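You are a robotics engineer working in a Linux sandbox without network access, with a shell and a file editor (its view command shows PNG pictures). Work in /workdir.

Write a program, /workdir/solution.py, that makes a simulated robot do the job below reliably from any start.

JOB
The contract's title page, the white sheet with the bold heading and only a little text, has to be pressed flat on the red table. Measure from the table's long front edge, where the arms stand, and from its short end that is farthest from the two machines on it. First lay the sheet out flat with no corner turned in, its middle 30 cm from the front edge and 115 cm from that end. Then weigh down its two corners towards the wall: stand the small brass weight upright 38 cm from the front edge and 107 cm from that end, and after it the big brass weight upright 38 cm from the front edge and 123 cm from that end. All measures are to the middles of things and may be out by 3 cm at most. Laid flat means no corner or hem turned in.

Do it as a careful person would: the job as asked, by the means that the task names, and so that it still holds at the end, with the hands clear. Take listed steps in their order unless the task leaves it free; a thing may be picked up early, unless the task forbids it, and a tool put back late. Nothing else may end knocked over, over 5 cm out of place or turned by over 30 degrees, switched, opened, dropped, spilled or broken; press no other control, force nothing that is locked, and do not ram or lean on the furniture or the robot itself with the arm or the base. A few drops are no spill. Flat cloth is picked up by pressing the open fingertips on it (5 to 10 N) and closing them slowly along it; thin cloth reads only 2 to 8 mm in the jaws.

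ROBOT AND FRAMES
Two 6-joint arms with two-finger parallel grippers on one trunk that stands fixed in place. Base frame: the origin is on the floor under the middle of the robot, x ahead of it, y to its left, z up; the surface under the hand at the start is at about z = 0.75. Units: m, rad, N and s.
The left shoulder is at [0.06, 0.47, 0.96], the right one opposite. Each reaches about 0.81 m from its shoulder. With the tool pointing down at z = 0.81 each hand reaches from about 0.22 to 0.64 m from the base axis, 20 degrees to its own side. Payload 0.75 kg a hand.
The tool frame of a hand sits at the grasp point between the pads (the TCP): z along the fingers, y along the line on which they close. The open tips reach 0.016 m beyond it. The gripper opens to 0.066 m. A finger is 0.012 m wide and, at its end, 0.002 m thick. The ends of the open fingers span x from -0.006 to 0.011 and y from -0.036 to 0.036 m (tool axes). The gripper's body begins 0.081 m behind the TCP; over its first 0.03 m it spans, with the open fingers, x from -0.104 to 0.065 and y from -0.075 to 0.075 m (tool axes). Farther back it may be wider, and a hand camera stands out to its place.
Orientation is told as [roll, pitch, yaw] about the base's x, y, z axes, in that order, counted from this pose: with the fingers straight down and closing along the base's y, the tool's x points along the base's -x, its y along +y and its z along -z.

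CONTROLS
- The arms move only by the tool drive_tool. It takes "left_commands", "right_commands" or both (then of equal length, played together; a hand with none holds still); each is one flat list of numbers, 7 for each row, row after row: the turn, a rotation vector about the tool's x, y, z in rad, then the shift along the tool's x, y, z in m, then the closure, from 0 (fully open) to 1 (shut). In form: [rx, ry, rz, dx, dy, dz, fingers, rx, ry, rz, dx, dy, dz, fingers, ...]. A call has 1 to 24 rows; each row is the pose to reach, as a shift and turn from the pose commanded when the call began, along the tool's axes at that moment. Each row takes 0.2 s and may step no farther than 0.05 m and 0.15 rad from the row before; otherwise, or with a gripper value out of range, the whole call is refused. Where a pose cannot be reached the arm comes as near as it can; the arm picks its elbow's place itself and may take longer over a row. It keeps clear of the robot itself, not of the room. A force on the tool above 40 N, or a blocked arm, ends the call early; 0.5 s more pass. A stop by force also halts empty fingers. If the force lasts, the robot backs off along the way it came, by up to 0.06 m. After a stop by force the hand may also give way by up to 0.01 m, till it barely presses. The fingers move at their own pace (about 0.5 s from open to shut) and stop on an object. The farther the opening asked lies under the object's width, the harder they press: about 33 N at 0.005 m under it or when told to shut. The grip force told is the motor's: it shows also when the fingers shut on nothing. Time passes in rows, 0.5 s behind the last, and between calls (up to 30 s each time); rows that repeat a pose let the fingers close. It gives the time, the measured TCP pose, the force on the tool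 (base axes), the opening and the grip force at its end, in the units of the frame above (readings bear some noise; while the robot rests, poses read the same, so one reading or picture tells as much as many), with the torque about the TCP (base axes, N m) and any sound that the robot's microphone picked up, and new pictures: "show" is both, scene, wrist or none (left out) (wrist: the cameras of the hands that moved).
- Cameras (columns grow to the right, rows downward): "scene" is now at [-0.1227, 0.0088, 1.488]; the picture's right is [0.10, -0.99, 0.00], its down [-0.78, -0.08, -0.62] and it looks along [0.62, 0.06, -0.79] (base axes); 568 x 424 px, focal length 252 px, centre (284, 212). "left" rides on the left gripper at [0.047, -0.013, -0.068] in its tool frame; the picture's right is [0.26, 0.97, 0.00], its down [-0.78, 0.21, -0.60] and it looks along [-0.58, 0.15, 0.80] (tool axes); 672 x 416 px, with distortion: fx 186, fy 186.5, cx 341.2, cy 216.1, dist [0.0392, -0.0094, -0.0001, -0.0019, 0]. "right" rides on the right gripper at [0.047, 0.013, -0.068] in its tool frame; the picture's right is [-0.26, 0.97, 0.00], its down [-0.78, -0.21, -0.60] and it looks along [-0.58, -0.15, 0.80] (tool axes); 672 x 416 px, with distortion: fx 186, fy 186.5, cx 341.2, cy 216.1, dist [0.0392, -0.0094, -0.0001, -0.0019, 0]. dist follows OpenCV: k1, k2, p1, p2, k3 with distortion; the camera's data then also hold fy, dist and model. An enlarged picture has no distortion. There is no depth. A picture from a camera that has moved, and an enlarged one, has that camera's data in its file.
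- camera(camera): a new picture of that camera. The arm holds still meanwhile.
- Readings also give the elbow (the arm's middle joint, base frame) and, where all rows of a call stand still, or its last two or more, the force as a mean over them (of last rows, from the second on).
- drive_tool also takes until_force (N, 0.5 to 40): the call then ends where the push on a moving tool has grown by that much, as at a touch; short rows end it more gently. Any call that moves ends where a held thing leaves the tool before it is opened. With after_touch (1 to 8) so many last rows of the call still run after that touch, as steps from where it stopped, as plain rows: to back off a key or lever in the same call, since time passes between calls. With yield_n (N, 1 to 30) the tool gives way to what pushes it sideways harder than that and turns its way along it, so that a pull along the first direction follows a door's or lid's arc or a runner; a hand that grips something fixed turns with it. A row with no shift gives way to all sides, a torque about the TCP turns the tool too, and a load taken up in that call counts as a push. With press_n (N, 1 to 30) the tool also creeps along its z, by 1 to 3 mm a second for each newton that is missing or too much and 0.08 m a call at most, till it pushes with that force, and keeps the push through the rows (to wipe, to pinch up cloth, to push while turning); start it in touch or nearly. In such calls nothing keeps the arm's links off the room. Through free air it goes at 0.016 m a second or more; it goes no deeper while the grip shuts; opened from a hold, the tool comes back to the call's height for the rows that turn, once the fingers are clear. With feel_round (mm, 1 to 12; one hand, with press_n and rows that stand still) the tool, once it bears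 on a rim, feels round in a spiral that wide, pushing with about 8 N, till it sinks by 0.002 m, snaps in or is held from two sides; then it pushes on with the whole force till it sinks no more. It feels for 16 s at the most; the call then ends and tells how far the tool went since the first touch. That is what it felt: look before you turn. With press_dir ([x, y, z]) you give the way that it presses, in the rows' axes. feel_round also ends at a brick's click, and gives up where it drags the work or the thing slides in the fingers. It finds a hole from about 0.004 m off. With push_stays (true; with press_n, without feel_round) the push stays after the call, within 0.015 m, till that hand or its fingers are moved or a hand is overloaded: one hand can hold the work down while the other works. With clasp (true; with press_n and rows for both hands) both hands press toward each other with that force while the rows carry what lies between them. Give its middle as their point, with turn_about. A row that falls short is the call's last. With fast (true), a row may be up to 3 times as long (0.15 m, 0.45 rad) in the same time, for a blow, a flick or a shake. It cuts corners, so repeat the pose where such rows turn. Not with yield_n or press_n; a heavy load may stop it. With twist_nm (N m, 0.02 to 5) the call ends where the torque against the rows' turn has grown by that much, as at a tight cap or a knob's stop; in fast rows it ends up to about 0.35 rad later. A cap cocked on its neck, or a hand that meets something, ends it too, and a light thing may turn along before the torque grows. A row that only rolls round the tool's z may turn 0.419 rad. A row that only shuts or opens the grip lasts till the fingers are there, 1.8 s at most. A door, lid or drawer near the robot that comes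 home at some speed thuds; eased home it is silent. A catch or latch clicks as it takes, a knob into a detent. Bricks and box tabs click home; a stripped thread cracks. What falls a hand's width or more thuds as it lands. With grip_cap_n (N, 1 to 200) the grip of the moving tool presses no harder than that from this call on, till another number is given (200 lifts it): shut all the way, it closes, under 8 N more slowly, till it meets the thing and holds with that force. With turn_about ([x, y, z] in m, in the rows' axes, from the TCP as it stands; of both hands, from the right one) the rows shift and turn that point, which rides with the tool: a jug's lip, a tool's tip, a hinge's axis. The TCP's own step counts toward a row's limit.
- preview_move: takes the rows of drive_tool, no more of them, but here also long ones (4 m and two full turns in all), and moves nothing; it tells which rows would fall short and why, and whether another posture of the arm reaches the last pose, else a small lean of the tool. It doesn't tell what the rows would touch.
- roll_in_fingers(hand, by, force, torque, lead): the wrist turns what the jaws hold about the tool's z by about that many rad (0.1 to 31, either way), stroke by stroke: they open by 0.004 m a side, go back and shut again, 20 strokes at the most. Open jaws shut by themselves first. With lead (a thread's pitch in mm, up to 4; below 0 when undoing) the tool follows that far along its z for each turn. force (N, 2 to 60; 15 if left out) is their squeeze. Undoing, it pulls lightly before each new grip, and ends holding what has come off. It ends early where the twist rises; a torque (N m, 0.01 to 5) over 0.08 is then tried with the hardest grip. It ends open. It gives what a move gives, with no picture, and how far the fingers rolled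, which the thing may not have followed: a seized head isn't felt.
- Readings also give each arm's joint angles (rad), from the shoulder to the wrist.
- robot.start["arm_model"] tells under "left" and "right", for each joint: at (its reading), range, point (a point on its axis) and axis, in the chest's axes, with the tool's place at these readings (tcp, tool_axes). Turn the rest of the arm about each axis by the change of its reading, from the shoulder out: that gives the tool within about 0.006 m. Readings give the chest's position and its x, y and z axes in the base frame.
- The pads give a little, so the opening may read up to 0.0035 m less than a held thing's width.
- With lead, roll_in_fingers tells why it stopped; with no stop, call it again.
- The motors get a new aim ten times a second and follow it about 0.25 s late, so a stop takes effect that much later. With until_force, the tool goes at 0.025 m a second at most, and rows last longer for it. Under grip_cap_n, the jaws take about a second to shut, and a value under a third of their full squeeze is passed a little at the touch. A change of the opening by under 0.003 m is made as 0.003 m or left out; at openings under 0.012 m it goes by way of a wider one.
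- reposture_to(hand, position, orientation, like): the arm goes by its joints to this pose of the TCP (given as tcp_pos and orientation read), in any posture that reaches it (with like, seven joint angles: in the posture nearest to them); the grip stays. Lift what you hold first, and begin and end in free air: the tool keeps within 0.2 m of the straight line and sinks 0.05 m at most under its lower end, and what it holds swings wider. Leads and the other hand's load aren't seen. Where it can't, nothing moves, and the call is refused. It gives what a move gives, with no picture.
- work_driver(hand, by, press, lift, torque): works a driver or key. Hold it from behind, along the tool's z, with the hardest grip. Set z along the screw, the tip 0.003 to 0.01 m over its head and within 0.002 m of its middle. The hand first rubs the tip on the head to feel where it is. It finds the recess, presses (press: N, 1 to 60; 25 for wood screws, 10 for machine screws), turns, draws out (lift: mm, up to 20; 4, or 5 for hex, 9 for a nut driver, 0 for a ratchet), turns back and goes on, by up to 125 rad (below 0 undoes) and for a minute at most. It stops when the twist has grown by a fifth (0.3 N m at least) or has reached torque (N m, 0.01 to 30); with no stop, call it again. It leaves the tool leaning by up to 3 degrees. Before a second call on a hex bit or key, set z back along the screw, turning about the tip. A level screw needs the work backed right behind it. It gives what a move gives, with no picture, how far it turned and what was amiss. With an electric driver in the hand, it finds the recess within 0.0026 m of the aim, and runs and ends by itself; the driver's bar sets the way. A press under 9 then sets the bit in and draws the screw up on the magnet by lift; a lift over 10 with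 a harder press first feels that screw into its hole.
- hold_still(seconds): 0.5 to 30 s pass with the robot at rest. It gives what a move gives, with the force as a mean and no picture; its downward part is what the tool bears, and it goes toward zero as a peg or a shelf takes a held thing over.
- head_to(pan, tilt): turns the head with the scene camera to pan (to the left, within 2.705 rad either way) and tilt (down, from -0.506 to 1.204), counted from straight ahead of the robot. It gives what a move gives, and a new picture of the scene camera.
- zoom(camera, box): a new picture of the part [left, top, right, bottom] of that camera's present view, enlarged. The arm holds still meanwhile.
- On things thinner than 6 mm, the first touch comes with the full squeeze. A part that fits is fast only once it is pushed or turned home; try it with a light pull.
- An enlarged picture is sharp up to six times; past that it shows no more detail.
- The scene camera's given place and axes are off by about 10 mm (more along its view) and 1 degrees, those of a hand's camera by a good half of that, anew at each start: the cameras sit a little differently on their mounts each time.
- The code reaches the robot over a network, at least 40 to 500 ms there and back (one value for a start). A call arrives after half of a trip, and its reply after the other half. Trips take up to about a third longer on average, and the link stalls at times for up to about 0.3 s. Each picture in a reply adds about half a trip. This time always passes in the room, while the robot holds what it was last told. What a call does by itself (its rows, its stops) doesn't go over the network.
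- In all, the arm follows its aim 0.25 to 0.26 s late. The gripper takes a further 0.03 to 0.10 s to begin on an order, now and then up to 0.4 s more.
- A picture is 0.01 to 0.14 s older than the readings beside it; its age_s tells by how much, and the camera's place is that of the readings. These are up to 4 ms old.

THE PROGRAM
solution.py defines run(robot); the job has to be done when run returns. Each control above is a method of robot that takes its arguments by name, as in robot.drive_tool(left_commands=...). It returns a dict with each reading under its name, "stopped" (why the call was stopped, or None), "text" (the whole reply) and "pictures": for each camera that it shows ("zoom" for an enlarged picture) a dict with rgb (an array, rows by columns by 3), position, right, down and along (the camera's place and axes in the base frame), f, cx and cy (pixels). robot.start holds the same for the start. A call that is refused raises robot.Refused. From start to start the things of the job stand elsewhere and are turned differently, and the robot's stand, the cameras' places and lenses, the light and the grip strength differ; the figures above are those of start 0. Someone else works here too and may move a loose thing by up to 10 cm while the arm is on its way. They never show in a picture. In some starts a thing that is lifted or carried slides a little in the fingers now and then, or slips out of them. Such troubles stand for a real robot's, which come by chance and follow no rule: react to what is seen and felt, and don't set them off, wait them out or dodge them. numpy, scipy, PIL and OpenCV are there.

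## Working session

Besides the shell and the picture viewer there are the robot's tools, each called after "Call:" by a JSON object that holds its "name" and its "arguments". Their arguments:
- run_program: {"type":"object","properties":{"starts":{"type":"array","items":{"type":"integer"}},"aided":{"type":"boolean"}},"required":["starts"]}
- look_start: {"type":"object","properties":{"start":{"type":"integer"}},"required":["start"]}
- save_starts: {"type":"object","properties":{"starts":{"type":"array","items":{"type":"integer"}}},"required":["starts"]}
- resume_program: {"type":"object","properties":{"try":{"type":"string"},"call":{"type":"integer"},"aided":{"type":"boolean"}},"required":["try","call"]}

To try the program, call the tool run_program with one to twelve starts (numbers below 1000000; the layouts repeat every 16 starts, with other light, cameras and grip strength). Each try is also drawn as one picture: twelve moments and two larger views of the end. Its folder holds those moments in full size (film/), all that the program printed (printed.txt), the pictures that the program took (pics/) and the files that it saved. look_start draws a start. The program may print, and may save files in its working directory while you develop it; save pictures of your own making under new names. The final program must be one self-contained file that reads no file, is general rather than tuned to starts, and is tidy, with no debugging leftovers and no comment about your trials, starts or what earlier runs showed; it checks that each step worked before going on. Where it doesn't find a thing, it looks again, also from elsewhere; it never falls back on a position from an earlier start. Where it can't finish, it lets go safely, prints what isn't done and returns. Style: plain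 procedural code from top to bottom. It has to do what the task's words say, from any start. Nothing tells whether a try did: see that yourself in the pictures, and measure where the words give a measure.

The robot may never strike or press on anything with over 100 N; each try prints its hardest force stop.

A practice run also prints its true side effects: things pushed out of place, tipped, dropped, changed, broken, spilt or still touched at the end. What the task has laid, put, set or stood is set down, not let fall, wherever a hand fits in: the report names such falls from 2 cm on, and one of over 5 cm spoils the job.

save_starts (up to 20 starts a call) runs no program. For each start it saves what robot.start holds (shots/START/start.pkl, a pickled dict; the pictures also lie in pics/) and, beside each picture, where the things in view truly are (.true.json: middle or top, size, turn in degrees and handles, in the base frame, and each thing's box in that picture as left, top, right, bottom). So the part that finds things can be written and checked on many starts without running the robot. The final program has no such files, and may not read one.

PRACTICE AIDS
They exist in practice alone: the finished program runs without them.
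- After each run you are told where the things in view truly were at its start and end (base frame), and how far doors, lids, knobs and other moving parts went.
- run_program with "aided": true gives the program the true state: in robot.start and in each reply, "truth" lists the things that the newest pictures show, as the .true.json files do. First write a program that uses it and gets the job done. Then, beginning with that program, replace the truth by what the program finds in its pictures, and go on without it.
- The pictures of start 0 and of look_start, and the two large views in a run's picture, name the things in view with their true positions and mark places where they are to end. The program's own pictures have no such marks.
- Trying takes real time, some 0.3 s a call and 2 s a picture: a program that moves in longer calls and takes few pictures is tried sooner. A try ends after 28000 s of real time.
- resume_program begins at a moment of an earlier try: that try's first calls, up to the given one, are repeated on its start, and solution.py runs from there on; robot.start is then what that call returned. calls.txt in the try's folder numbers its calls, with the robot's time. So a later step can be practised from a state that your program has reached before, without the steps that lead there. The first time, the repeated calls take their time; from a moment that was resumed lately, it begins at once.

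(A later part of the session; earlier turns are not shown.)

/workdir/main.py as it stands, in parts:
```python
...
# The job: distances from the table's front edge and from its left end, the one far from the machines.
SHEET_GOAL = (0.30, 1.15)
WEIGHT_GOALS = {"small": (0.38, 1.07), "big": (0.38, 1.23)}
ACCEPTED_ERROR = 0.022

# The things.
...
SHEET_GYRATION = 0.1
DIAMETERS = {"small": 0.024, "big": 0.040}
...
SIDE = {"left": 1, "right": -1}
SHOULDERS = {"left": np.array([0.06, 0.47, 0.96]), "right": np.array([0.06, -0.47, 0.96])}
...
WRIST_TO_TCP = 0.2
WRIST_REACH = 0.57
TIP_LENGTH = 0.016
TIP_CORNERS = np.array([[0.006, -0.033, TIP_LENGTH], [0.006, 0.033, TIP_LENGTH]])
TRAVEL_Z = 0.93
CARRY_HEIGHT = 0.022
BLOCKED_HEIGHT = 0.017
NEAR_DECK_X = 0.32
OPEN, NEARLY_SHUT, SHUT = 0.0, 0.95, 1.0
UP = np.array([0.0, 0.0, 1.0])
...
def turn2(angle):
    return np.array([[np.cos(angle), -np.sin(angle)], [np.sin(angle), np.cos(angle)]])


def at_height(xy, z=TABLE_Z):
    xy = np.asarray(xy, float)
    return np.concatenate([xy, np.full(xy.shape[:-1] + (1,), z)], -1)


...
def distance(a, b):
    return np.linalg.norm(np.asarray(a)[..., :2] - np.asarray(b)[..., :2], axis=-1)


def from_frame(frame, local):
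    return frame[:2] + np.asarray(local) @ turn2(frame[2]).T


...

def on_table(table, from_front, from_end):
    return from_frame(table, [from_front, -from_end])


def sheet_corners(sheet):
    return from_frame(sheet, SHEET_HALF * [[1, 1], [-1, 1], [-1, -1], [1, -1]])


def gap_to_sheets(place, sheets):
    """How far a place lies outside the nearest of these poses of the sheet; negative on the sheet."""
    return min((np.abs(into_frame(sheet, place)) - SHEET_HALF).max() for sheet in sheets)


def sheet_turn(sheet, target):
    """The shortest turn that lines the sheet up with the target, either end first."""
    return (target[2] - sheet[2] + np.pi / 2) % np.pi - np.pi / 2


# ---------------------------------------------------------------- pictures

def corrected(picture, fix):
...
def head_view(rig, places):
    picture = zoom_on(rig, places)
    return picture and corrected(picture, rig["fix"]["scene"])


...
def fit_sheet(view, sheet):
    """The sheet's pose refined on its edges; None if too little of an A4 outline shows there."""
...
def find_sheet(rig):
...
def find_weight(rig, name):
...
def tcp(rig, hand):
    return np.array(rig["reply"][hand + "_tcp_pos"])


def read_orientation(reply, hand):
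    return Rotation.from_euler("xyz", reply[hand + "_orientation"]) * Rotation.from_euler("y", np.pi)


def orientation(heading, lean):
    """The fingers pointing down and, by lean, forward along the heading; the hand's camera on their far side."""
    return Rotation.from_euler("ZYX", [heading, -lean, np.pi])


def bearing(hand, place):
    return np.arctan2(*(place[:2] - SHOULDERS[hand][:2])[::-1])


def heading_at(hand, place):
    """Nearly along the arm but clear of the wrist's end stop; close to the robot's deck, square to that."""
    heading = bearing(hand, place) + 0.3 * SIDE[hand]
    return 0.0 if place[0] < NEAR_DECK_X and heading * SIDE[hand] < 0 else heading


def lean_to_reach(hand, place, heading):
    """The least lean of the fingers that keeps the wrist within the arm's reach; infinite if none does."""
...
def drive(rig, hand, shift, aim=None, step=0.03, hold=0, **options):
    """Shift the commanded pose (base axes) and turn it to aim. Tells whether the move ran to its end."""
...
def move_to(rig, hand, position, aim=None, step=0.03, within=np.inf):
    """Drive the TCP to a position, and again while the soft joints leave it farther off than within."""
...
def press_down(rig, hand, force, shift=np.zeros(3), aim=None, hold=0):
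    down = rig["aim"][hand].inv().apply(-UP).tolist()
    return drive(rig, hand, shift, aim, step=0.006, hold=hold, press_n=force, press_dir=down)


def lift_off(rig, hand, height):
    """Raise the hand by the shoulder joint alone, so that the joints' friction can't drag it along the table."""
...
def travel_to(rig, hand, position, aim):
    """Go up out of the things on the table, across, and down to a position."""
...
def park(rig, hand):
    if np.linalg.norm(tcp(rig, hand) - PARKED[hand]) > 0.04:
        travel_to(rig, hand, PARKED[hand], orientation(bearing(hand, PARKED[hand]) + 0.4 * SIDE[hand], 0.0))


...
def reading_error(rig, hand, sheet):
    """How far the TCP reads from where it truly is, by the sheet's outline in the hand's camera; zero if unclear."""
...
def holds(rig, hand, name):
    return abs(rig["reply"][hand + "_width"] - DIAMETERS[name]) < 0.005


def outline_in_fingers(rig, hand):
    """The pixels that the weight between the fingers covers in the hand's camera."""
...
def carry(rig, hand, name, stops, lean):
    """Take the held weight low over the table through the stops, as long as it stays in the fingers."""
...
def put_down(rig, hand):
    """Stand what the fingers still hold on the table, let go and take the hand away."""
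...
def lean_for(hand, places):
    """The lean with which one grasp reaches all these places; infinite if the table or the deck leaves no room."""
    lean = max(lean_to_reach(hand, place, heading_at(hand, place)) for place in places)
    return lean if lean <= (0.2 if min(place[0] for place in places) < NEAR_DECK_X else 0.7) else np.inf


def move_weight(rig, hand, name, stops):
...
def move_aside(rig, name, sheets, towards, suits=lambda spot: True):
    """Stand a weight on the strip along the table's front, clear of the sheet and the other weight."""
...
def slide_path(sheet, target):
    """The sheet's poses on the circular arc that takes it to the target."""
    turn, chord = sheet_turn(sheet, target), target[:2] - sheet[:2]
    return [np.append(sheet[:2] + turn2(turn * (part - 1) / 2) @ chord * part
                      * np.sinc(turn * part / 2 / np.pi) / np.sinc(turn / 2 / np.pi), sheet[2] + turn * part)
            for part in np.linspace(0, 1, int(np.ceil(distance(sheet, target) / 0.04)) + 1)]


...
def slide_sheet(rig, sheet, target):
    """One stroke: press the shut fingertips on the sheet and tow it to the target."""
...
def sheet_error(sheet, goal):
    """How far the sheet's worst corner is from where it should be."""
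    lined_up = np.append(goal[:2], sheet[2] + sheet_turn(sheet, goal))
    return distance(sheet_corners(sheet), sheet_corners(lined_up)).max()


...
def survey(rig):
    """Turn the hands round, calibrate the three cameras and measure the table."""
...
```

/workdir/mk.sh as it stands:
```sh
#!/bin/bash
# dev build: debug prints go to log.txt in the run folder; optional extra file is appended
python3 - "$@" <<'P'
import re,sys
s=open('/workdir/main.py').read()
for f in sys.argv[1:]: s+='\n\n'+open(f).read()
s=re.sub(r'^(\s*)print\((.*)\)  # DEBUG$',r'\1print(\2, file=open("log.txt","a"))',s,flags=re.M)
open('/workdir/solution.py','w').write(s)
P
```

```bash
cd /workdir && sed -n 420,900p main.py
```

```text
def read_orientation(reply, hand):
    return Rotation.from_euler("xyz", reply[hand + "_orientation"]) * Rotation.from_euler("y", np.pi)


def orientation(heading, lean):
    """The fingers pointing down and, by lean, forward along the heading; the hand's camera on their far side."""
    return Rotation.from_euler("ZYX", [heading, -lean, np.pi])


def bearing(hand, place):
    return np.arctan2(*(place[:2] - SHOULDERS[hand][:2])[::-1])


def heading_at(hand, place):
    """Nearly along the arm but clear of the wrist's end stop; close to the robot's deck, square to that."""
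    heading = bearing(hand, place) + 0.3 * SIDE[hand]
    return 0.0 if place[0] < NEAR_DECK_X and heading * SIDE[hand] < 0 else heading


def lean_to_reach(hand, place, heading):
    """The least lean of the fingers that keeps the wrist within the arm's reach; infinite if none does."""
    for lean in np.arange(0.0, 0.8, 0.02):
        wrist = place[:2] - WRIST_TO_TCP * np.sin(lean) * turn2(heading)[:, 0]
        if distance(wrist, SHOULDERS[hand]) <= WRIST_REACH:
            return lean
    return np.inf


def drive(rig, hand, shift, aim=None, step=0.03, hold=0, **options):
    """Shift the commanded pose (base axes) and turn it to aim. Tells whether the move ran to its end."""
    turn = np.zeros(3) if aim is None else (rig["aim"][hand].inv() * aim).as_rotvec()
    count = int(np.ceil(max(np.linalg.norm(shift) / step, np.linalg.norm(turn) / 0.12, 1)))
    for done in range(0, count, 24 - hold):
        parts = np.arange(1, min(24 - hold, count - done) + 1) / count
        whole = np.append(turn, rig["aim"][hand].inv().apply(shift))
        rows = [[*(whole * part), rig["grip"][hand]] for part in [*parts, *[parts[-1]] * hold]]
        rig["reply"] = reply = rig["robot"].drive_tool(**{hand + "_commands": np.ravel(rows).tolist()}, **options)
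        rig["aim"][hand] = rig["aim"][hand] * Rotation.from_rotvec(turn * parts[-1])
        print("     ", hand, reply["time_s"], np.round(shift, 3), reply[hand + "_tcp_pos"], reply[hand + "_orientation"], reply[hand + "_force"], reply[hand + "_width"], options.get("press_n", ""))  # DEBUG
        if reply["stopped"] or "out of reach" in reply["text"]:
            print("   !!", reply["stopped"], [l for l in reply["text"].split("\n") if "reach" in l])  # DEBUG
            rig["aim"][hand] = read_orientation(reply, hand)
            return False
    return True


def move_to(rig, hand, position, aim=None, step=0.03, within=np.inf):
    """Drive the TCP to a position, and again while the soft joints leave it farther off than within."""
    for _ in range(4):
        if not drive(rig, hand, position - tcp(rig, hand), aim, step):
            return False
        miss = tcp(rig, hand) - position
        if np.linalg.norm(miss) < within:
            break
        if miss[2] > BLOCKED_HEIGHT:
            print("   !! blocked")  # DEBUG
            return False
    return True


def set_grip(rig, hand, closure):
    rig["grip"][hand] = closure
    drive(rig, hand, np.zeros(3), hold=3)
    return rig["reply"][hand + "_width"]


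def press_down(rig, hand, force, shift=np.zeros(3), aim=None, hold=0):
    down = rig["aim"][hand].inv().apply(-UP).tolist()
    return drive(rig, hand, shift, aim, step=0.006, hold=hold, press_n=force, press_dir=down)


def lift_off(rig, hand, height):
    """Raise the hand by the shoulder joint alone, so that the joints' friction can't drag it along the table."""
    arm = tcp(rig, hand) - SHOULDERS[hand]
    wrist = arm - WRIST_TO_TCP * rig["aim"][hand].apply(UP)
    axis = np.cross(wrist, UP)
    swing = Rotation.from_rotvec(axis / np.linalg.norm(axis) * height / np.linalg.norm(arm[:2]))
    return drive(rig, hand, swing.apply(arm) - arm, swing * rig["aim"][hand], step=0.006)


def travel_to(rig, hand, position, aim):
    """Go up out of the things on the table, across, and down to a position."""
    here = tcp(rig, hand)
    if here[2] < TRAVEL_Z - 0.03:
        back = -rig["aim"][hand].apply(UP)
        drive(rig, hand, back * (TRAVEL_Z - here[2]) / back[2], step=0.02)
    if position[2] < TRAVEL_Z:
        back = -aim.apply(UP)
        if not move_to(rig, hand, position + back * (TRAVEL_Z - position[2]) / back[2], aim, step=0.04):
            return False
    return move_to(rig, hand, position, aim, step=0.02 if position[2] < TRAVEL_Z else 0.04)


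def park(rig, hand):
    if np.linalg.norm(tcp(rig, hand) - PARKED[hand]) > 0.04:
        travel_to(rig, hand, PARKED[hand], orientation(bearing(hand, PARKED[hand]) + 0.4 * SIDE[hand], 0.0))


def turn_hand_round(rig, hand, position):
    """From the start pose to one with the camera on the far side, turning the way that the wrist allows."""
    halfway = (tcp(rig, hand) + position) / 2
    move_to(rig, hand, halfway, orientation(SIDE[hand] * np.pi / 2, 0.0))
    move_to(rig, hand, position, orientation(bearing(hand, position) + 0.4 * SIDE[hand], 0.0))


# ---------------------------------------------------------------- seeing where the hands are

def calibrate_hand(rig, hand):
    """Find a hand camera's mount error from the open fingertips' corners, which shutting the fingers uncovers."""
    set_grip(rig, hand, NEARLY_SHUT)
    shut = hand_picture(rig, hand, HAND_VIEW_MIDDLE)
    set_grip(rig, hand, OPEN)
    opened = hand_picture(rig, hand, HAND_VIEW_MIDDLE)
    with_tips, without = (cv2.GaussianBlur(np.float32(one["rgb"][..., 0]), (0, 0), 1) + 1 for one in (opened, shut))
    fingers = np.uint8(without * np.median((with_tips / without)[:100]) - with_tips > 20)
    pixels = np.argwhere(cv2.morphologyEx(fingers, cv2.MORPH_OPEN, np.ones((5, 5))))[:, ::-1] + 0.5

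    tool = read_orientation(rig["reply"], hand)
    corners = tcp(rig, hand) + tool.apply(TIP_CORNERS)
    beyond = corners + tool.apply(0.001 * np.sign(TIP_CORNERS) * [1, -1, 1])
    seen = []
    for expected, ahead in project(corrected(opened, np.zeros(6)), np.stack([corners, beyond], 1)):
        near = pixels[distance(pixels, expected) < 85]
        if len(near) == 0:
            return False
        seen.append(near[(near @ (ahead - expected)).argmax()])
    spread = np.array([0.01, 0.01, 0.01, 0.005, 0.005, 0.007])
    fix = least_squares(lambda fix: np.append(project(corrected(opened, fix), corners) - seen, fix / spread),
                        np.zeros(6), x_scale=0.01).x
    print("   hand calibration", hand, fix.round(4), np.linalg.norm(fix / spread).round(1))  # DEBUG
    if np.linalg.norm(fix / spread) > 5:
        return False
    rig["fix"][hand] = fix
    return True


def reading_error(rig, hand, sheet):
    """How far the TCP reads from where it truly is, by the sheet's outline in the hand's camera; zero if unclear."""
    picture = hand_picture(rig, hand, HAND_VIEW_WHOLE)
    mount, spread = rig["fix"][hand], np.repeat([0.06, 0.015], 3)
    pose = np.zeros(6)
    for reach in (0.04, 0.04, 0.01):
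        pixels, sides = sheet_edges(corrected(picture, mount + pose), sheet, reach)
        pose = least_squares(lambda pose: np.append(
            edge_misses(corrected(picture, mount + pose), sheet, pixels, sides) / 0.001, pose / spread),
            pose, loss="soft_l1", x_scale=0.01).x
    read, true = corrected(picture, mount), corrected(picture, mount + pose)
    error = tcp(rig, hand) - true["position"] - (tcp(rig, hand) - read["position"]) @ read["axes"].T @ true["axes"]
    print("   reading error", error.round(4), pose.round(3), np.bincount(sides, minlength=4))  # DEBUG
    return error * [1, 1, 0] if len(sides) >= 15 and np.linalg.norm(error) < 0.03 else np.zeros(3)


# ---------------------------------------------------------------- the weights

def holds(rig, hand, name):
    return abs(rig["reply"][hand + "_width"] - DIAMETERS[name]) < 0.005


def outline_in_fingers(rig, hand):
    """The pixels that the weight between the fingers covers in the hand's camera."""
    picture = rig["robot"].camera(camera=hand)["pictures"][hand]
    middle = {"rgb": picture["rgb"][120:320, 260:420]}
    outline = np.zeros(middle["rgb"].shape[:2], np.uint8)
    for patch in brass_patches(middle)[0][:1]:
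        cv2.fillConvexPoly(outline, cv2.convexHull(np.int32(np.argwhere(patch)[:, ::-1])), 1)
    return outline > 0


def grasp(rig, hand, name, place, lean):
    """Steer the open fingers round the weight by the hand's camera and shut them. Tells whether they hold it."""
    rig["grip"][hand] = OPEN
    if not travel_to(rig, hand, at_height(place, GRIP_Z[name] + 0.07), orientation(heading_at(hand, place), lean)):
        return False
    for height in (0.045, 0.045, 0.015, 0.0):
        view = corrected(hand_picture(rig, hand, HAND_VIEW_MIDDLE), rig["fix"][hand])
        place = fit_weight(view, name, place, 0.04)
        print("   hand sees", height, None if place is None else (place - tcp(rig, hand)[:2]).round(4))  # DEBUG
        if place is None or not move_to(rig, hand, at_height(place, GRIP_Z[name] + height), step=0.01, within=0.003):
            return False
    print("   last", fit_weight(corrected(hand_picture(rig, hand, HAND_VIEW_MIDDLE), rig["fix"][hand]), name, place, 0.04), tcp(rig, hand))  # DEBUG
    set_grip(rig, hand, SHUT)
    return holds(rig, hand, name)


def carry(rig, hand, name, stops, lean):
    """Take the held weight low over the table through the stops, as long as it stays in the fingers."""
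    route = [tcp(rig, hand)[:2]]
    for stop in stops:
        route.extend(np.linspace(route[-1], stop, int(np.ceil(distance(route[-1], stop) / 0.06)) + 1)[1:])
    others = [place for other, place in rig["weights"].items() if other != name]
    crossing = any(distance(route[1:], place).min() < 0.06 for place in others)
    height = tcp(rig, hand)[2] + CARRY_HEIGHT + (0.055 if crossing else 0.0)
    if not (lift_off(rig, hand, 0.03) and move_to(rig, hand, at_height(route[0], height), step=0.006, within=0.008)):
        return False
    for place in route[1:]:
        aim = orientation(heading_at(hand, place), lean)
        if not (holds(rig, hand, name) and move_to(rig, hand, at_height(place, height), aim, step=0.015)):
            return False
    return holds(rig, hand, name)


def put_down(rig, hand):
    """Stand what the fingers still hold on the table, let go and take the hand away."""
    if rig["grip"][hand] == SHUT:
        if rig["reply"][hand + "_width"] > 0.004:
            press_down(rig, hand, 5, hold=18)
            drive(rig, hand, 0.003 * UP)
        set_grip(rig, hand, OPEN)
        lift_off(rig, hand, 0.05)
    park(rig, hand)


def lean_for(hand, places):
    """The lean with which one grasp reaches all these places; infinite if the table or the deck leaves no room."""
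    lean = max(lean_to_reach(hand, place, heading_at(hand, place)) for place in places)
    return lean if lean <= (0.2 if min(place[0] for place in places) < NEAR_DECK_X else 0.7) else np.inf


def move_weight(rig, hand, name, stops):
    place, lean = rig["weights"][name], lean_for(hand, [rig["weights"][name], *stops])
    print("move", name, hand, place.round(4), np.round(stops, 4).tolist(), "lean", lean)  # DEBUG
    if grasp(rig, hand, name, place, lean):
        gripped_at = tcp(rig, hand)
        if carry(rig, hand, name, np.array(stops) + gripped_at[:2] - place, lean):
            move_to(rig, hand, at_height(tcp(rig, hand)[:2], gripped_at[2] + 0.012), step=0.005)
            rig["weights"][name] = stops[-1]
    put_down(rig, hand)


def move_aside(rig, name, sheets, towards, suits=lambda spot: True):
    """Stand a weight on the strip along the table's front, clear of the sheet and the other weight."""
    strip = from_frame(rig["table"], grid(np.arange(0.07, 0.18, 0.02), np.arange(-1.7, -1.1, 0.02)).reshape(-1, 2))
    others = [place for other, place in rig["weights"].items() if other != name]
    for spot in sorted(strip, key=lambda spot: distance(spot, towards)):
        if gap_to_sheets(spot, sheets) > 0.06 and all(distance(spot, place) > 0.1 for place in others) and suits(spot):
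            hand = min(SIDE, key=lambda hand: lean_for(hand, [rig["weights"][name], spot]))
            if lean_for(hand, [rig["weights"][name], spot]) < np.inf:
                return move_weight(rig, hand, name, [spot])
    raise RuntimeError(f"the {name} weight is out of reach")


def stand_weight(rig, sheet, name, tolerance):
    """Bring a weight to its goal, by way of a spot beside the sheet where one grasp can't reach both ends."""
    goal = on_table(rig["table"], *WEIGHT_GOALS[name])
    run_up = from_frame(np.append(goal, rig["table"][2]), [-0.12, 0.0])
    for _ in range(10):
        place = find_weight(rig, name)
        print(name, "at", place.round(4), "error", (place - goal).round(4))  # DEBUG
        if distance(place, goal) < tolerance:
            return
        if lean_for("left", [place, goal]) < np.inf:
            move_weight(rig, "left", name, [goal] if distance(place, goal) < 0.13 else [run_up, goal])
        else:
            move_aside(rig, name, [sheet], goal, lambda spot: lean_for("left", [spot, goal]) < np.inf)
    raise RuntimeError(f"the {name} weight could not be stood at its place")


# ---------------------------------------------------------------- the sheet

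def slide_path(sheet, target):
    """The sheet's poses on the circular arc that takes it to the target."""
    turn, chord = sheet_turn(sheet, target), target[:2] - sheet[:2]
    return [np.append(sheet[:2] + turn2(turn * (part - 1) / 2) @ chord * part
                      * np.sinc(turn * part / 2 / np.pi) / np.sinc(turn / 2 / np.pi), sheet[2] + turn * part)
            for part in np.linspace(0, 1, int(np.ceil(distance(sheet, target) / 0.04)) + 1)]


def towing_offset(sheet, target):
    """How far left of the sheet's middle a fingertip has to tow it for the table's friction to turn it as wanted."""
    return -SHEET_GYRATION ** 2 * sheet_turn(sheet, target) / max(distance(sheet, target), 1e-4)


def slide_sheet(rig, sheet, target):
    """One stroke: press the shut fingertips on the sheet and tow it to the target."""
    path = slide_path(sheet, target)
    start_direction = np.arctan2(*(target[:2] - sheet[:2])[::-1]) - sheet_turn(sheet, target) / 2
    spot = turn2(start_direction - sheet[2]) @ [0.035, np.clip(towing_offset(sheet, target), -0.07, 0.07)]
    tips = [from_frame(pose, spot) for pose in path]
    turns = [pose[2] - sheet[2] for pose in path]
    heading = max(bearing("left", tip) + 0.3 - turn for tip, turn in zip(tips, turns))
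    lean = max(lean_to_reach("left", tip, heading + turn) for tip, turn in zip(tips, turns))
    if lean == np.inf:
        raise RuntimeError("the sheet is out of reach")
    aims = [orientation(heading + turn, lean) for turn in turns]
    tcps = np.array([at_height(tip) - TIP_LENGTH * aim.apply(UP) for tip, aim in zip(tips, aims)])

    rig["grip"]["left"] = OPEN
    if not travel_to(rig, "left", tcps[0] + 0.07 * UP, aims[0]):
        return
    tcps += reading_error(rig, "left", sheet)
    rig["grip"]["left"] = NEARLY_SHUT
    if not (move_to(rig, "left", tcps[0] + 0.015 * UP, step=0.01, within=0.003) and press_down(rig, "left", 7, hold=14)):
        return
    view = head_view(rig, sheet_corners(sheet))
    seen = view and fit_sheet(view, sheet)
    print("   sheet under hand", seen, "spot", spot.round(3), "target", target.round(3))  # DEBUG
    if seen is not None and sheet_error(seen, sheet) < 0.012:
        tcps += tcp(rig, "left") - tcps[0]
        for position, aim in [*zip(tcps[1:], aims[1:]), (tcps[-1], aims[-1])]:
            shift = (position - tcp(rig, "left")) * [1, 1, 0]
            if np.linalg.norm(shift) > 0.002 and not press_down(rig, "left", 7, shift, aim):
                break
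    lift_off(rig, "left", 0.06)


def sheet_error(sheet, goal):
    """How far the sheet's worst corner is from where it should be."""
    lined_up = np.append(goal[:2], sheet[2] + sheet_turn(sheet, goal))
    return distance(sheet_corners(sheet), sheet_corners(lined_up)).max()


def lay_sheet(rig, goal, tolerance):
    """Slide the sheet to a stop short of the goal and from there onto it; a weight in its way is moved first."""
    stopover = np.append(from_frame(goal, [-0.01, 0.04]), goal[2])
    for strokes in range(12):
        sheet = find_sheet(rig)
        print("sheet", sheet.round(4), "goal", goal.round(4), "error", sheet_error(sheet, goal).round(4))  # DEBUG
        if sheet_error(sheet, goal) < tolerance + 0.0005 * strokes:
            return sheet
        direct = distance(sheet, goal) < 0.1 and abs(towing_offset(sheet, goal)) < 0.07
        target = goal if direct else stopover
        swept = slide_path(sheet, target) + [stopover, goal]
        gaps = {name: gap_to_sheets(find_weight(rig, name), swept) - DIAMETERS[name] / 2 for name in DIAMETERS}
        nearest = min(gaps, key=gaps.get)
        print("   gaps", gaps)  # DEBUG
        if gaps[nearest] < 0.01:
            move_aside(rig, nearest, swept, rig["weights"][nearest])
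        else:
            slide_sheet(rig, sheet, target)
            park(rig, "left")
    raise RuntimeError("the sheet could not be slid to its place")


# ---------------------------------------------------------------- the job

def survey(rig):
    """Turn the hands round, calibrate the three cameras and measure the table."""
    for hand, spot in [("left", PARKED["left"]), ("right", np.array([0.42, -0.17, 1.0]))]:
        turn_hand_round(rig, hand, spot)
        if not (calibrate_hand(rig, hand) or drive(rig, hand, np.array([0.04, 0.0, -0.04])) and calibrate_hand(rig, hand)):
            print(f"The {hand} hand's camera is used as it is given.")
    if not any(calibrate_head(rig, find_sheet(rig)) for _ in range(3)):
        raise RuntimeError("the head camera could not be calibrated on the sheet")
    rig["table"] = measure_table(rig)
    print("table", rig["table"].round(4))  # DEBUG
    park(rig, "right")


def faults(rig, sheet_goal):
    """What a fresh look shows to be amiss."""
    sheet = find_sheet(rig)
    print("final sheet", sheet.round(4))  # DEBUG
    found = ["the sheet is not at its place"] if distance(sheet, sheet_goal) > ACCEPTED_ERROR else []
    for name, goal in WEIGHT_GOALS.items():
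        place = find_weight(rig, name)
        print("final", name, place.round(4), gap_to_sheets(place, [sheet]))  # DEBUG
        if distance(place, on_table(rig["table"], *goal)) > ACCEPTED_ERROR or gap_to_sheets(place, [sheet]) > -0.005:
            found.append(f"the {name} weight is not at its place on the sheet")
    return found


def run(robot):
    rig = {"robot": robot, "reply": robot.start, "gaze": None, "wide": None, "table": None, "weights": {},
           "aim": {hand: read_orientation(robot.start, hand) for hand in SIDE},
           "grip": {hand: OPEN for hand in SIDE},
           "fix": {camera: np.zeros(6) for camera in ("scene", "left", "right")}}
    try:
        survey(rig)
        sheet_goal = np.append(on_table(rig["table"], *SHEET_GOAL), rig["table"][2])
        for _ in range(3):
            sheet = lay_sheet(rig, sheet_goal, 0.012)
            for name in WEIGHT_GOALS:
                stand_weight(rig, sheet, name, 0.012)
            amiss = faults(rig, sheet_goal)
            if not amiss:
                print("Done: the sheet lies at its place under both weights.")
                return
        print("Not done:", "; ".join(amiss))
    except (RuntimeError, robot.Refused) as trouble:
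        for hand in SIDE:
            put_down(rig, hand)
        print("Not done:", trouble)
```

```bash
cd /workdir && ls runs
```

```text
002_start1
003_start0
004_start0
005_start0
006_start0
007_start0
008_start0
009_start0
009_start12
009_start13
009_start14
009_start17
009_start2
009_start22
009_start5
009_start8
009_start9
010_start1
011_start2
012_start0
013_start0
013_start1
013_start2
013_start5
013_start8
013_start9
014_start0
014_start2
014_start8
015_start0
015_start2
016_start2
017_start2
017_start5
017_start9
```

View /workdir/start0/pics/000_scene.png

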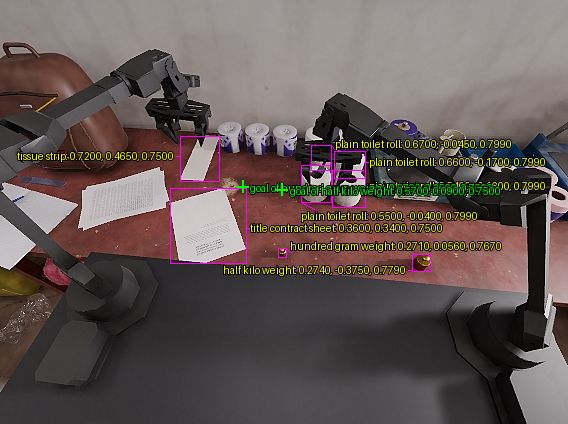

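```bash
cd /workdir && ls runs/015_start0 runs/015_start2 | head -30; grep -v '^      ' runs/015_start0/log.txt | grep -v -e '   fit ' -e '   ink' -e support; cat runs/015_start0/printed.txt | head
```

```text
runs/015_start0:
calls.txt
film
film.png
log.txt
pics
printed.txt
solution.py

runs/015_start2:
calls.txt
film
film.png
log.txt
pics
printed.txt
solution.py
   hand calibration left [-0.0008  0.0008 -0.0002  0.002   0.002   0.0047] 0.9
   hand calibration right [ 0.0008 -0.001   0.0018 -0.0018 -0.0019  0.0029] 0.7
   calibration 5 [-0.0102 -0.0033  0.0035  0.0027  0.0013  0.008   0.3599  0.3403  0.4886] 0.00025
table [1.894e-01 1.319e+00 2.000e-04]
sheet [0.3599 0.3403 0.4885] goal [4.897e-01 1.691e-01 2.000e-04] error 0.3013
   gaps {'small': np.float64(0.047362477419205615), 'big': np.float64(0.41776819669883636)}
   reading error [-0.0025  0.0033  0.001 ] [ 0.067 -0.051  0.079  0.008  0.005  0.001] [ 0 19 30 13]
   sheet under hand [0.36160235 0.33973765 0.48037512] spot [ 0.041 -0.018] target [0.48  0.209 0.   ]
sheet [0.4711 0.1849 0.583 ] goal [4.897e-01 1.691e-01 2.000e-04] error 0.1289
   gaps {'small': np.float64(0.047964387664478705), 'big': np.float64(0.3029325805280404)}
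   reading error [-0.0001  0.0064  0.0007] [ 0.06  -0.029  0.092  0.007  0.008  0.003] [ 0 20 18 13]
   sheet under hand [0.47302367 0.18353683 0.58355591] spot [-0.036  0.07 ] target [0.48  0.209 0.   ]
sheet [0.4878 0.2119 0.0334] goal [4.897e-01 1.691e-01 2.000e-04] error 0.048
   gaps {'small': np.float64(0.046978294708205234), 'big': np.float64(0.4177484294307955)}
   reading error [0.001  0.0076 0.001 ] [ 0.07  -0.063  0.052  0.012  0.006  0.002] [ 0 17 30 15]
   sheet under hand [0.49007646 0.2101043  0.03238499] spot [ 0.009 -0.035] target [0.49  0.169 0.   ]
sheet [ 0.4926  0.1635 -0.0795] goal [4.897e-01 1.691e-01 2.000e-04] error 0.0208
   gaps {'small': np.float64(0.046989009780221316), 'big': np.float64(0.417744320741148)}
   reading error [0.0006 0.0071 0.0008] [ 0.072 -0.063  0.054  0.012  0.006  0.002] [ 0 19 24 17]
   sheet under hand [ 0.49432685  0.16223001 -0.08691976] spot [0.005 0.039] target [0.48  0.209 0.   ]
sheet [ 0.4769  0.2066 -0.0111] goal [4.897e-01 1.691e-01 2.000e-04] error 0.0416
   gaps {'small': np.float64(0.043035821711534986), 'big': np.float64(0.4177612314650969)}
   reading error [-0.0015  0.0105  0.0055] [ 0.041 -0.074  0.06   0.016 -0.001  0.004] [ 0 12 30 18]
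   sheet under hand [ 0.47846276  0.20549483 -0.01336292] spot [ 0.009 -0.034] target [0.49  0.169 0.   ]
sheet [ 0.4931  0.1664 -0.1123] goal [4.897e-01 1.691e-01 2.000e-04] error 0.0246
   gaps {'small': np.float64(0.04755816319764798), 'big': np.float64(0.41774654016633284)}
   reading error [0.0006 0.0069 0.001 ] [ 0.072 -0.062  0.053  0.011  0.006  0.002] [ 0 17 25 17]
   sheet under hand [ 0.49500711  0.16506329 -0.11604189] spot [0.011 0.042] target [0.48  0.209 0.   ]
sheet [ 0.4746  0.2032 -0.0707] goal [4.897e-01 1.691e-01 2.000e-04] error 0.0501
   gaps {'small': np.float64(0.04334051136725006), 'big': np.float64(0.41774386487881454)}
   reading error [-0.0742  0.019   0.0043] [-0.151 -0.127  0.092  0.023 -0.075 -0.04 ] [ 0  6 30 23]
   sheet under hand [ 0.47633266  0.20142701 -0.06323889] spot [-0.002 -0.04 ] target [0.49  0.169 0.   ]
sheet [0.4881 0.1667 0.0477] goal [4.897e-01 1.691e-01 2.000e-04] error 0.0115
small at [0.2717 0.0568] error [-0.2979 -0.1923]
move small left [0.2717 0.0568] [[0.4496, 0.2491], [0.5696, 0.2491]] lean 0.0
   hand sees 0.045 [-0.0067  0.0154]
   hand sees 0.045 [0.004  0.0013]
   hand sees 0.015 [ 0.0011 -0.0019]
   hand sees 0.0 [0.0038 0.0004]
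   last [0.27656284 0.06888756] [0.2754 0.0706 0.7712]
   head sees [0.0004 0.0053]
   head sees [0.0011 0.0017]
small at [0.5791 0.2516] error [0.0095 0.0025]
big at [ 0.2748 -0.3737] error [-0.2949 -0.4628]
move big right [ 0.2748 -0.3737] [[0.3597, -0.021]] lean 0.0
   hand sees 0.045 [-0.0069 -0.0037]
   hand sees 0.045 [ 0.     -0.0023]
   hand sees 0.015 [ 0.0005 -0.0009]
   hand sees 0.0 [-0.0008 -0.0009]
   last [ 0.27147103 -0.37560469] [ 0.2716 -0.3757  0.7754]
   head sees [-0.006   0.0014]
   head sees [0.001  0.0017]
big at [ 0.3679 -0.0174] error [-0.2018 -0.1065]
move big left [ 0.3679 -0.0174] [[0.4497, 0.0891], [0.5697, 0.0891]] lean 0.36
   hand sees 0.045 [0.0035 0.0124]
   hand sees 0.045 [0.0027 0.0007]
   hand sees 0.015 [ 0.0005 -0.0021]
   hand sees 0.0 [0.0019 0.0004]
   last [ 0.37870965 -0.00260321] [ 0.3765 -0.0038  0.7761]
   !! stopped in row 4 (left hand): the held thing left the tool; the commanded pose is now the measured one []
big at [0.4199 0.0512] error [-0.1498 -0.0379]
move big left [0.4199 0.0512] [[0.4497, 0.0891], [0.5697, 0.0891]] lean 0.36
   hand sees 0.045 [0.0028 0.0169]
   hand sees 0.045 [ 0.0052 -0.0018]
   hand sees 0.015 [-0.0019 -0.0007]
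   hand sees 0.0 [0.0032 0.0018]
   last [0.42888579 0.06638062] [0.425  0.0658 0.7745]
   head sees None
big at [0.5752 0.0872] error [ 0.0055 -0.0018]
final sheet [0.486  0.1692 0.0219]
final small [0.5787 0.2527] -0.02353509562323046
final big [0.5753 0.0873] -0.021160475988057384
Done: the sheet lies at its place under both weights.
```

```bash
cd /workdir && cp main.py old/main_v2.py && python3 - <<'P'
s=open('main.py').read()
def rep(a,b):
    global s
    assert s.count(a)==1,(s.count(a),a)
    s=s.replace(a,b)
def between(a,b,new):
    global s
    i=s.index(a); j=s.index(b,i) if b else len(s)
    s=s[:i]+new+s[j:]

rep("ACCEPTED_ERROR = 0.022\n","WANTED_ERROR, ACCEPTED_ERROR = 0.012, 0.024\n")
rep("WRIST_REACH = 0.57\n","EASY_REACH, FULL_REACH = 0.55, 0.575\nMOST_LEAN, MOST_LEAN_NEAR_DECK = 0.74, 0.2\n")
rep("CARRY_HEIGHT = 0.022\n","CARRY_HEIGHT = 0.026\nTOWING_RADIUS = 0.078\n")

between("def lean_to_reach","def drive",'''def lean_to_reach(hand, place, heading, most=MOST_LEAN):
    """The least lean of the fingers that spares the arm a stretch, up to the most allowed; infinite if too far."""
    for lean in np.linspace(0.0, most, 30):
        reach = distance(place[:2] - WRIST_TO_TCP * np.sin(lean) * turn2(heading)[:, 0], SHOULDERS[hand])
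        if reach <= EASY_REACH:
            break
    return lean if reach <= FULL_REACH else np.inf


''')

between("def lift_off","def travel_to",'''def lift_off(rig, hand, height):
    """Raise the hand by the shoulder joint alone, so that the joints' friction can't drag it along the table."""
    top = tcp(rig, hand)[2] + height
    for _ in range(5):
        missing = top - tcp(rig, hand)[2]
        if missing < 0.2 * height:
            return True
        arm = tcp(rig, hand) - SHOULDERS[hand]
        axis = np.cross(arm - WRIST_TO_TCP * rig["aim"][hand].apply(UP), UP)
        swing = Rotation.from_rotvec(axis / np.linalg.norm(axis) * missing / np.linalg.norm(arm[:2]))
        if not drive(rig, hand, swing.apply(arm) - arm, swing * rig["aim"][hand], step=0.006):
            break
    return False


''')

between("def carry","def put_down",'''def carry(rig, hand, name, stops, lean):
    """Take the held weight low over the table through the stops, as long as it sits in the fingers as gripped."""
    as_gripped = outline_in_fingers(rig, hand)

    def sits_fast():
        outline = outline_in_fingers(rig, hand)
        print("   iou", round(np.sum(outline & as_gripped) / max(1, np.sum(outline | as_gripped)), 2), as_gripped.sum(), tcp(rig, hand), rig["reply"][hand + "_width"])  # DEBUG
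        return holds(rig, hand, name) and np.sum(outline & as_gripped) >= 0.66 * np.sum(outline | as_gripped)

    route = [tcp(rig, hand)[:2]]
    for stop in stops:
        route.extend(np.linspace(route[-1], stop, int(np.ceil(distance(route[-1], stop) / 0.03)) + 1)[1:])
    others = [place for other, place in rig["weights"].items() if other != name]
    crossing = any(distance(route, place).min() < 0.06 for place in others)
    rise = CARRY_HEIGHT + (0.055 if crossing else 0.0)
    height = tcp(rig, hand)[2] + rise
    if not lift_off(rig, hand, rise):
        return False
    for place in route[1:]:
        aim = orientation(heading_at(hand, place), lean)
        if not (sits_fast() and move_to(rig, hand, at_height(place, height), aim, step=0.008)):
            return False
    return sits_fast()


''')

between("def lean_for","def move_weight",'''def lean_for(hand, places):
    """The lean with which one grasp reaches all these places; infinite if the table or the deck leaves no room."""
    most = MOST_LEAN_NEAR_DECK if min(place[0] for place in places) < NEAR_DECK_X else MOST_LEAN
    return max(lean_to_reach(hand, place, heading_at(hand, place), most) for place in places)


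''')

between("def stand_weight","# ---------------------------------------------------------------- the sheet\n\ndef slide_path",'''def work_on_weight(rig, name, sheet):
    """Take a weight to its goal, or to a spot beside the sheet where one grasp can't reach both ends."""
    place, goal = rig["weights"][name], goal_of(rig, name)
    run_up = from_frame(goal, [-0.12, 0.0])
    if lean_for("left", [place, goal]) < np.inf:
        move_weight(rig, "left", name, [goal[:2]] if distance(place, goal) < 0.15 else [run_up, goal[:2]])
    else:
        move_aside(rig, name, [sheet], goal, lambda spot: lean_for("left", [spot, goal]) < np.inf)


''')

between("def slide_path","def towing_offset",'''def slide_path(sheet, target):
    """The sheet's poses on the circular arc that takes it to the target."""
    turn, chord = sheet_turn(sheet, target), target[:2] - sheet[:2]
    return [np.append(sheet[:2] + turn2(turn * (part - 1) / 2) @ chord * part
                      * np.sinc(turn * part / 2 / np.pi) / np.sinc(turn / 2 / np.pi), sheet[2] + turn * part)
            for part in np.linspace(0, 1, int(np.ceil(sheet_error(sheet, target) / 0.04)) + 1)]


''')
between("def towing_offset","def slide_sheet",'''def towing_spot(sheet, target):
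    """Where on the sheet to tow it: ahead of its middle, and so far aside that the table's friction turns it."""
    turn, chord = sheet_turn(sheet, target), target[:2] - sheet[:2]
    aside = -SHEET_GYRATION ** 2 * turn / max(np.linalg.norm(chord), 1e-4)
    direction = np.arctan2(chord[1], chord[0]) - turn / 2 + np.arcsin(np.clip(aside / TOWING_RADIUS, -0.95, 0.95))
    return TOWING_RADIUS * turn2(direction - sheet[2])[:, 0]


''')
between("def slide_sheet","# ---------------------------------------------------------------- the job",'''def slide_sheet(rig, sheet, target):
    """One stroke: press the shut fingertips on the sheet and tow it towards the target while it keeps to its path."""
    path, spot = slide_path(sheet, target), towing_spot(sheet, target)
    tips = [from_frame(pose, spot) for pose in path]
    turns = [pose[2] - sheet[2] for pose in path]
    heading = max(bearing("left", tip) + 0.3 - turn for tip, turn in zip(tips, turns))
    lean = max(lean_to_reach("left", tip, heading + turn) for tip, turn in zip(tips, turns))
    if lean == np.inf:
        raise RuntimeError("the sheet is out of reach")
    aims = [orientation(heading + turn, lean) for turn in turns]
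    tcps = np.array([at_height(tip) - TIP_LENGTH * aim.apply(UP) for tip, aim in zip(tips, aims)])
    print("   stroke spot", spot.round(3), "target", target.round(3), "heading", round(heading, 2), "lean", round(lean, 2))  # DEBUG

    rig["grip"]["left"] = OPEN
    if not travel_to(rig, "left", tcps[0] + 0.07 * UP, aims[0]):
        return
    tcps += reading_error(rig, "left", sheet)
    rig["grip"]["left"] = NEARLY_SHUT
    if not (move_to(rig, "left", tcps[0] + 0.015 * UP, step=0.01, within=0.003) and press_down(rig, "left", 7, hold=14)):
        return
    tcps += tcp(rig, "left") - tcps[0]
    for pose, position, aim in zip(path, [*tcps[1:], tcps[-1]], [*aims[1:], aims[-1]]):
        view = head_view(rig, sheet_corners(pose))
        seen = view and fit_sheet(view, pose)
        print("   under hand", pose.round(3), seen if seen is None else (seen - pose).round(3))  # DEBUG
        shift = (position - tcp(rig, "left")) * [1, 1, 0]
        if seen is None or sheet_error(seen, pose) > 0.025 or not press_down(rig, "left", 7, shift, aim):
            break
    lift_off(rig, "left", 0.04)


def work_on_sheet(rig, sheet):
    """Slide the sheet to a stop short of its goal, or from near there onto it; a weight in the way is moved first."""
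    goal = goal_of(rig, "sheet")
    stopover = np.append(from_frame(goal, [-0.01, 0.04]), goal[2])
    target = goal if distance(sheet, goal) < 0.06 and abs(sheet_turn(sheet, goal)) < 0.25 else stopover
    swept = slide_path(sheet, target) + [goal]
    gaps = {name: gap_to_sheets(place, swept) - DIAMETERS[name] / 2 for name, place in rig["weights"].items()}
    nearest = min(gaps, key=gaps.get)
    print("   gaps", np.round(list(gaps.values()), 3))  # DEBUG
    if gaps[nearest] < 0.015:
        move_aside(rig, nearest, swept, rig["weights"][nearest])
    else:
        slide_sheet(rig, sheet, target)
        park(rig, "left")


''')
rep('''# ---------------------------------------------------------------- pictures
''','''def sheet_error(sheet, target):
    """How far the sheet's worst corner is from where it should be."""
    lined_up = np.append(target[:2], sheet[2] + sheet_turn(sheet, target))
    return distance(sheet_corners(sheet), sheet_corners(lined_up)).max()


# ---------------------------------------------------------------- pictures
''')
rep('''def on_table(table, from_front, from_end):
    return from_frame(table, [from_front, -from_end])
''','''def goal_of(rig, name):
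    from_front, from_end = GOALS[name]
    return np.append(from_frame(rig["table"], [from_front, -from_end]), rig["table"][2])
''')
rep('''SHEET_GOAL = (0.30, 1.15)
WEIGHT_GOALS = {"small": (0.38, 1.07), "big": (0.38, 1.23)}
''','''GOALS = {"sheet": (0.30, 1.15), "small": (0.38, 1.07), "big": (0.38, 1.23)}
STEPS = {"sheet": "laying the title page", "small": "standing the small weight", "big": "standing the big weight"}
''')
between("def faults",None,'''def in_place(rig, name, sheet, tolerance):
    """Whether the sheet lies at its goal with room for both weights, or a weight stands at its goal on the sheet."""
    goal = goal_of(rig, name)
    if name != "sheet":
        place = rig["weights"][name]
        return distance(place, goal) < tolerance and gap_to_sheets(place, [sheet]) < -0.006
    if any(gap_to_sheets(place, [sheet]) < 0 for place in rig["weights"].values()):
        return (distance(sheet, goal) < ACCEPTED_ERROR and abs(sheet_turn(sheet, goal)) < 0.3
                and all(gap_to_sheets(goal_of(rig, weight)[:2], [sheet]) < -0.008 for weight in DIAMETERS))
    return sheet_error(sheet, goal) < tolerance


def do_steps(rig):
    """Look afresh, work on the first step that isn't done, and so on until all three hold."""
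    tolerances = dict.fromkeys(GOALS, WANTED_ERROR)
    worked_on = None
    for _ in range(45):
        sheet = find_sheet(rig)
        for name in DIAMETERS:
            find_weight(rig, name)
        print("look", rig["reply"]["time_s"], "sheet", (sheet - goal_of(rig, "sheet")).round(3), *[f"{name} {(place - goal_of(rig, name)[:2]).round(3)}" for name, place in rig["weights"].items()])  # DEBUG
        rig["undone"] = [name for name in GOALS if not in_place(rig, name, sheet, tolerances[name])]
        if not rig["undone"] and worked_on == "big":
            return
        worked_on = rig["undone"][0] if rig["undone"] else "big"
        for name in list(GOALS)[:list(GOALS).index(worked_on)]:
            tolerances[name] = ACCEPTED_ERROR
        tolerances[worked_on] = min(tolerances[worked_on] + 0.001, ACCEPTED_ERROR)
        if worked_on == "sheet":
            work_on_sheet(rig, sheet)
        else:
            work_on_weight(rig, worked_on, sheet)
    raise RuntimeError("the things would not stay at their places")


def run(robot):
    rig = {"robot": robot, "reply": robot.start, "gaze": None, "wide": None, "table": None,
           "weights": {}, "undone": list(GOALS),
           "aim": {hand: read_orientation(robot.start, hand) for hand in SIDE},
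           "grip": {hand: OPEN for hand in SIDE},
           "fix": {camera: np.zeros(6) for camera in ("scene", "left", "right")}}
    try:
        survey(rig)
        do_steps(rig)
        print("Done: the title page lies at its place under both weights.")
    except (RuntimeError, robot.Refused) as trouble:
        print(f"Gave up: {trouble}. Not done: {', '.join(STEPS[name] for name in rig['undone']) or 'the last check'}.")
        for hand in SIDE:
            put_down(rig, hand)
''')
open('main.py','w').write(s)
P
python3 -c "import ast;ast.parse(open('/workdir/main.py').read())"; python3 -m pyflakes main.py 2>/dev/null; ./mk.sh
cat > lg.sh <<'E'
#!/bin/bash
for r in "$@"; do echo "== $r"; grep -v '^      ' runs/$r/log.txt | grep -v -e '   fit ' -e '   ink' -e support -e 'calibration' -e 'hand sees 0.0[14]5 \[' -e '   last' -e 'reading error' | awk '/   iou/{printf "%s ", $2; f=1; next} f{print ""; f=0} {print}'; cat runs/$r/printed.txt; done
E
chmod +x lg.sh
```

```text
(no output)
```

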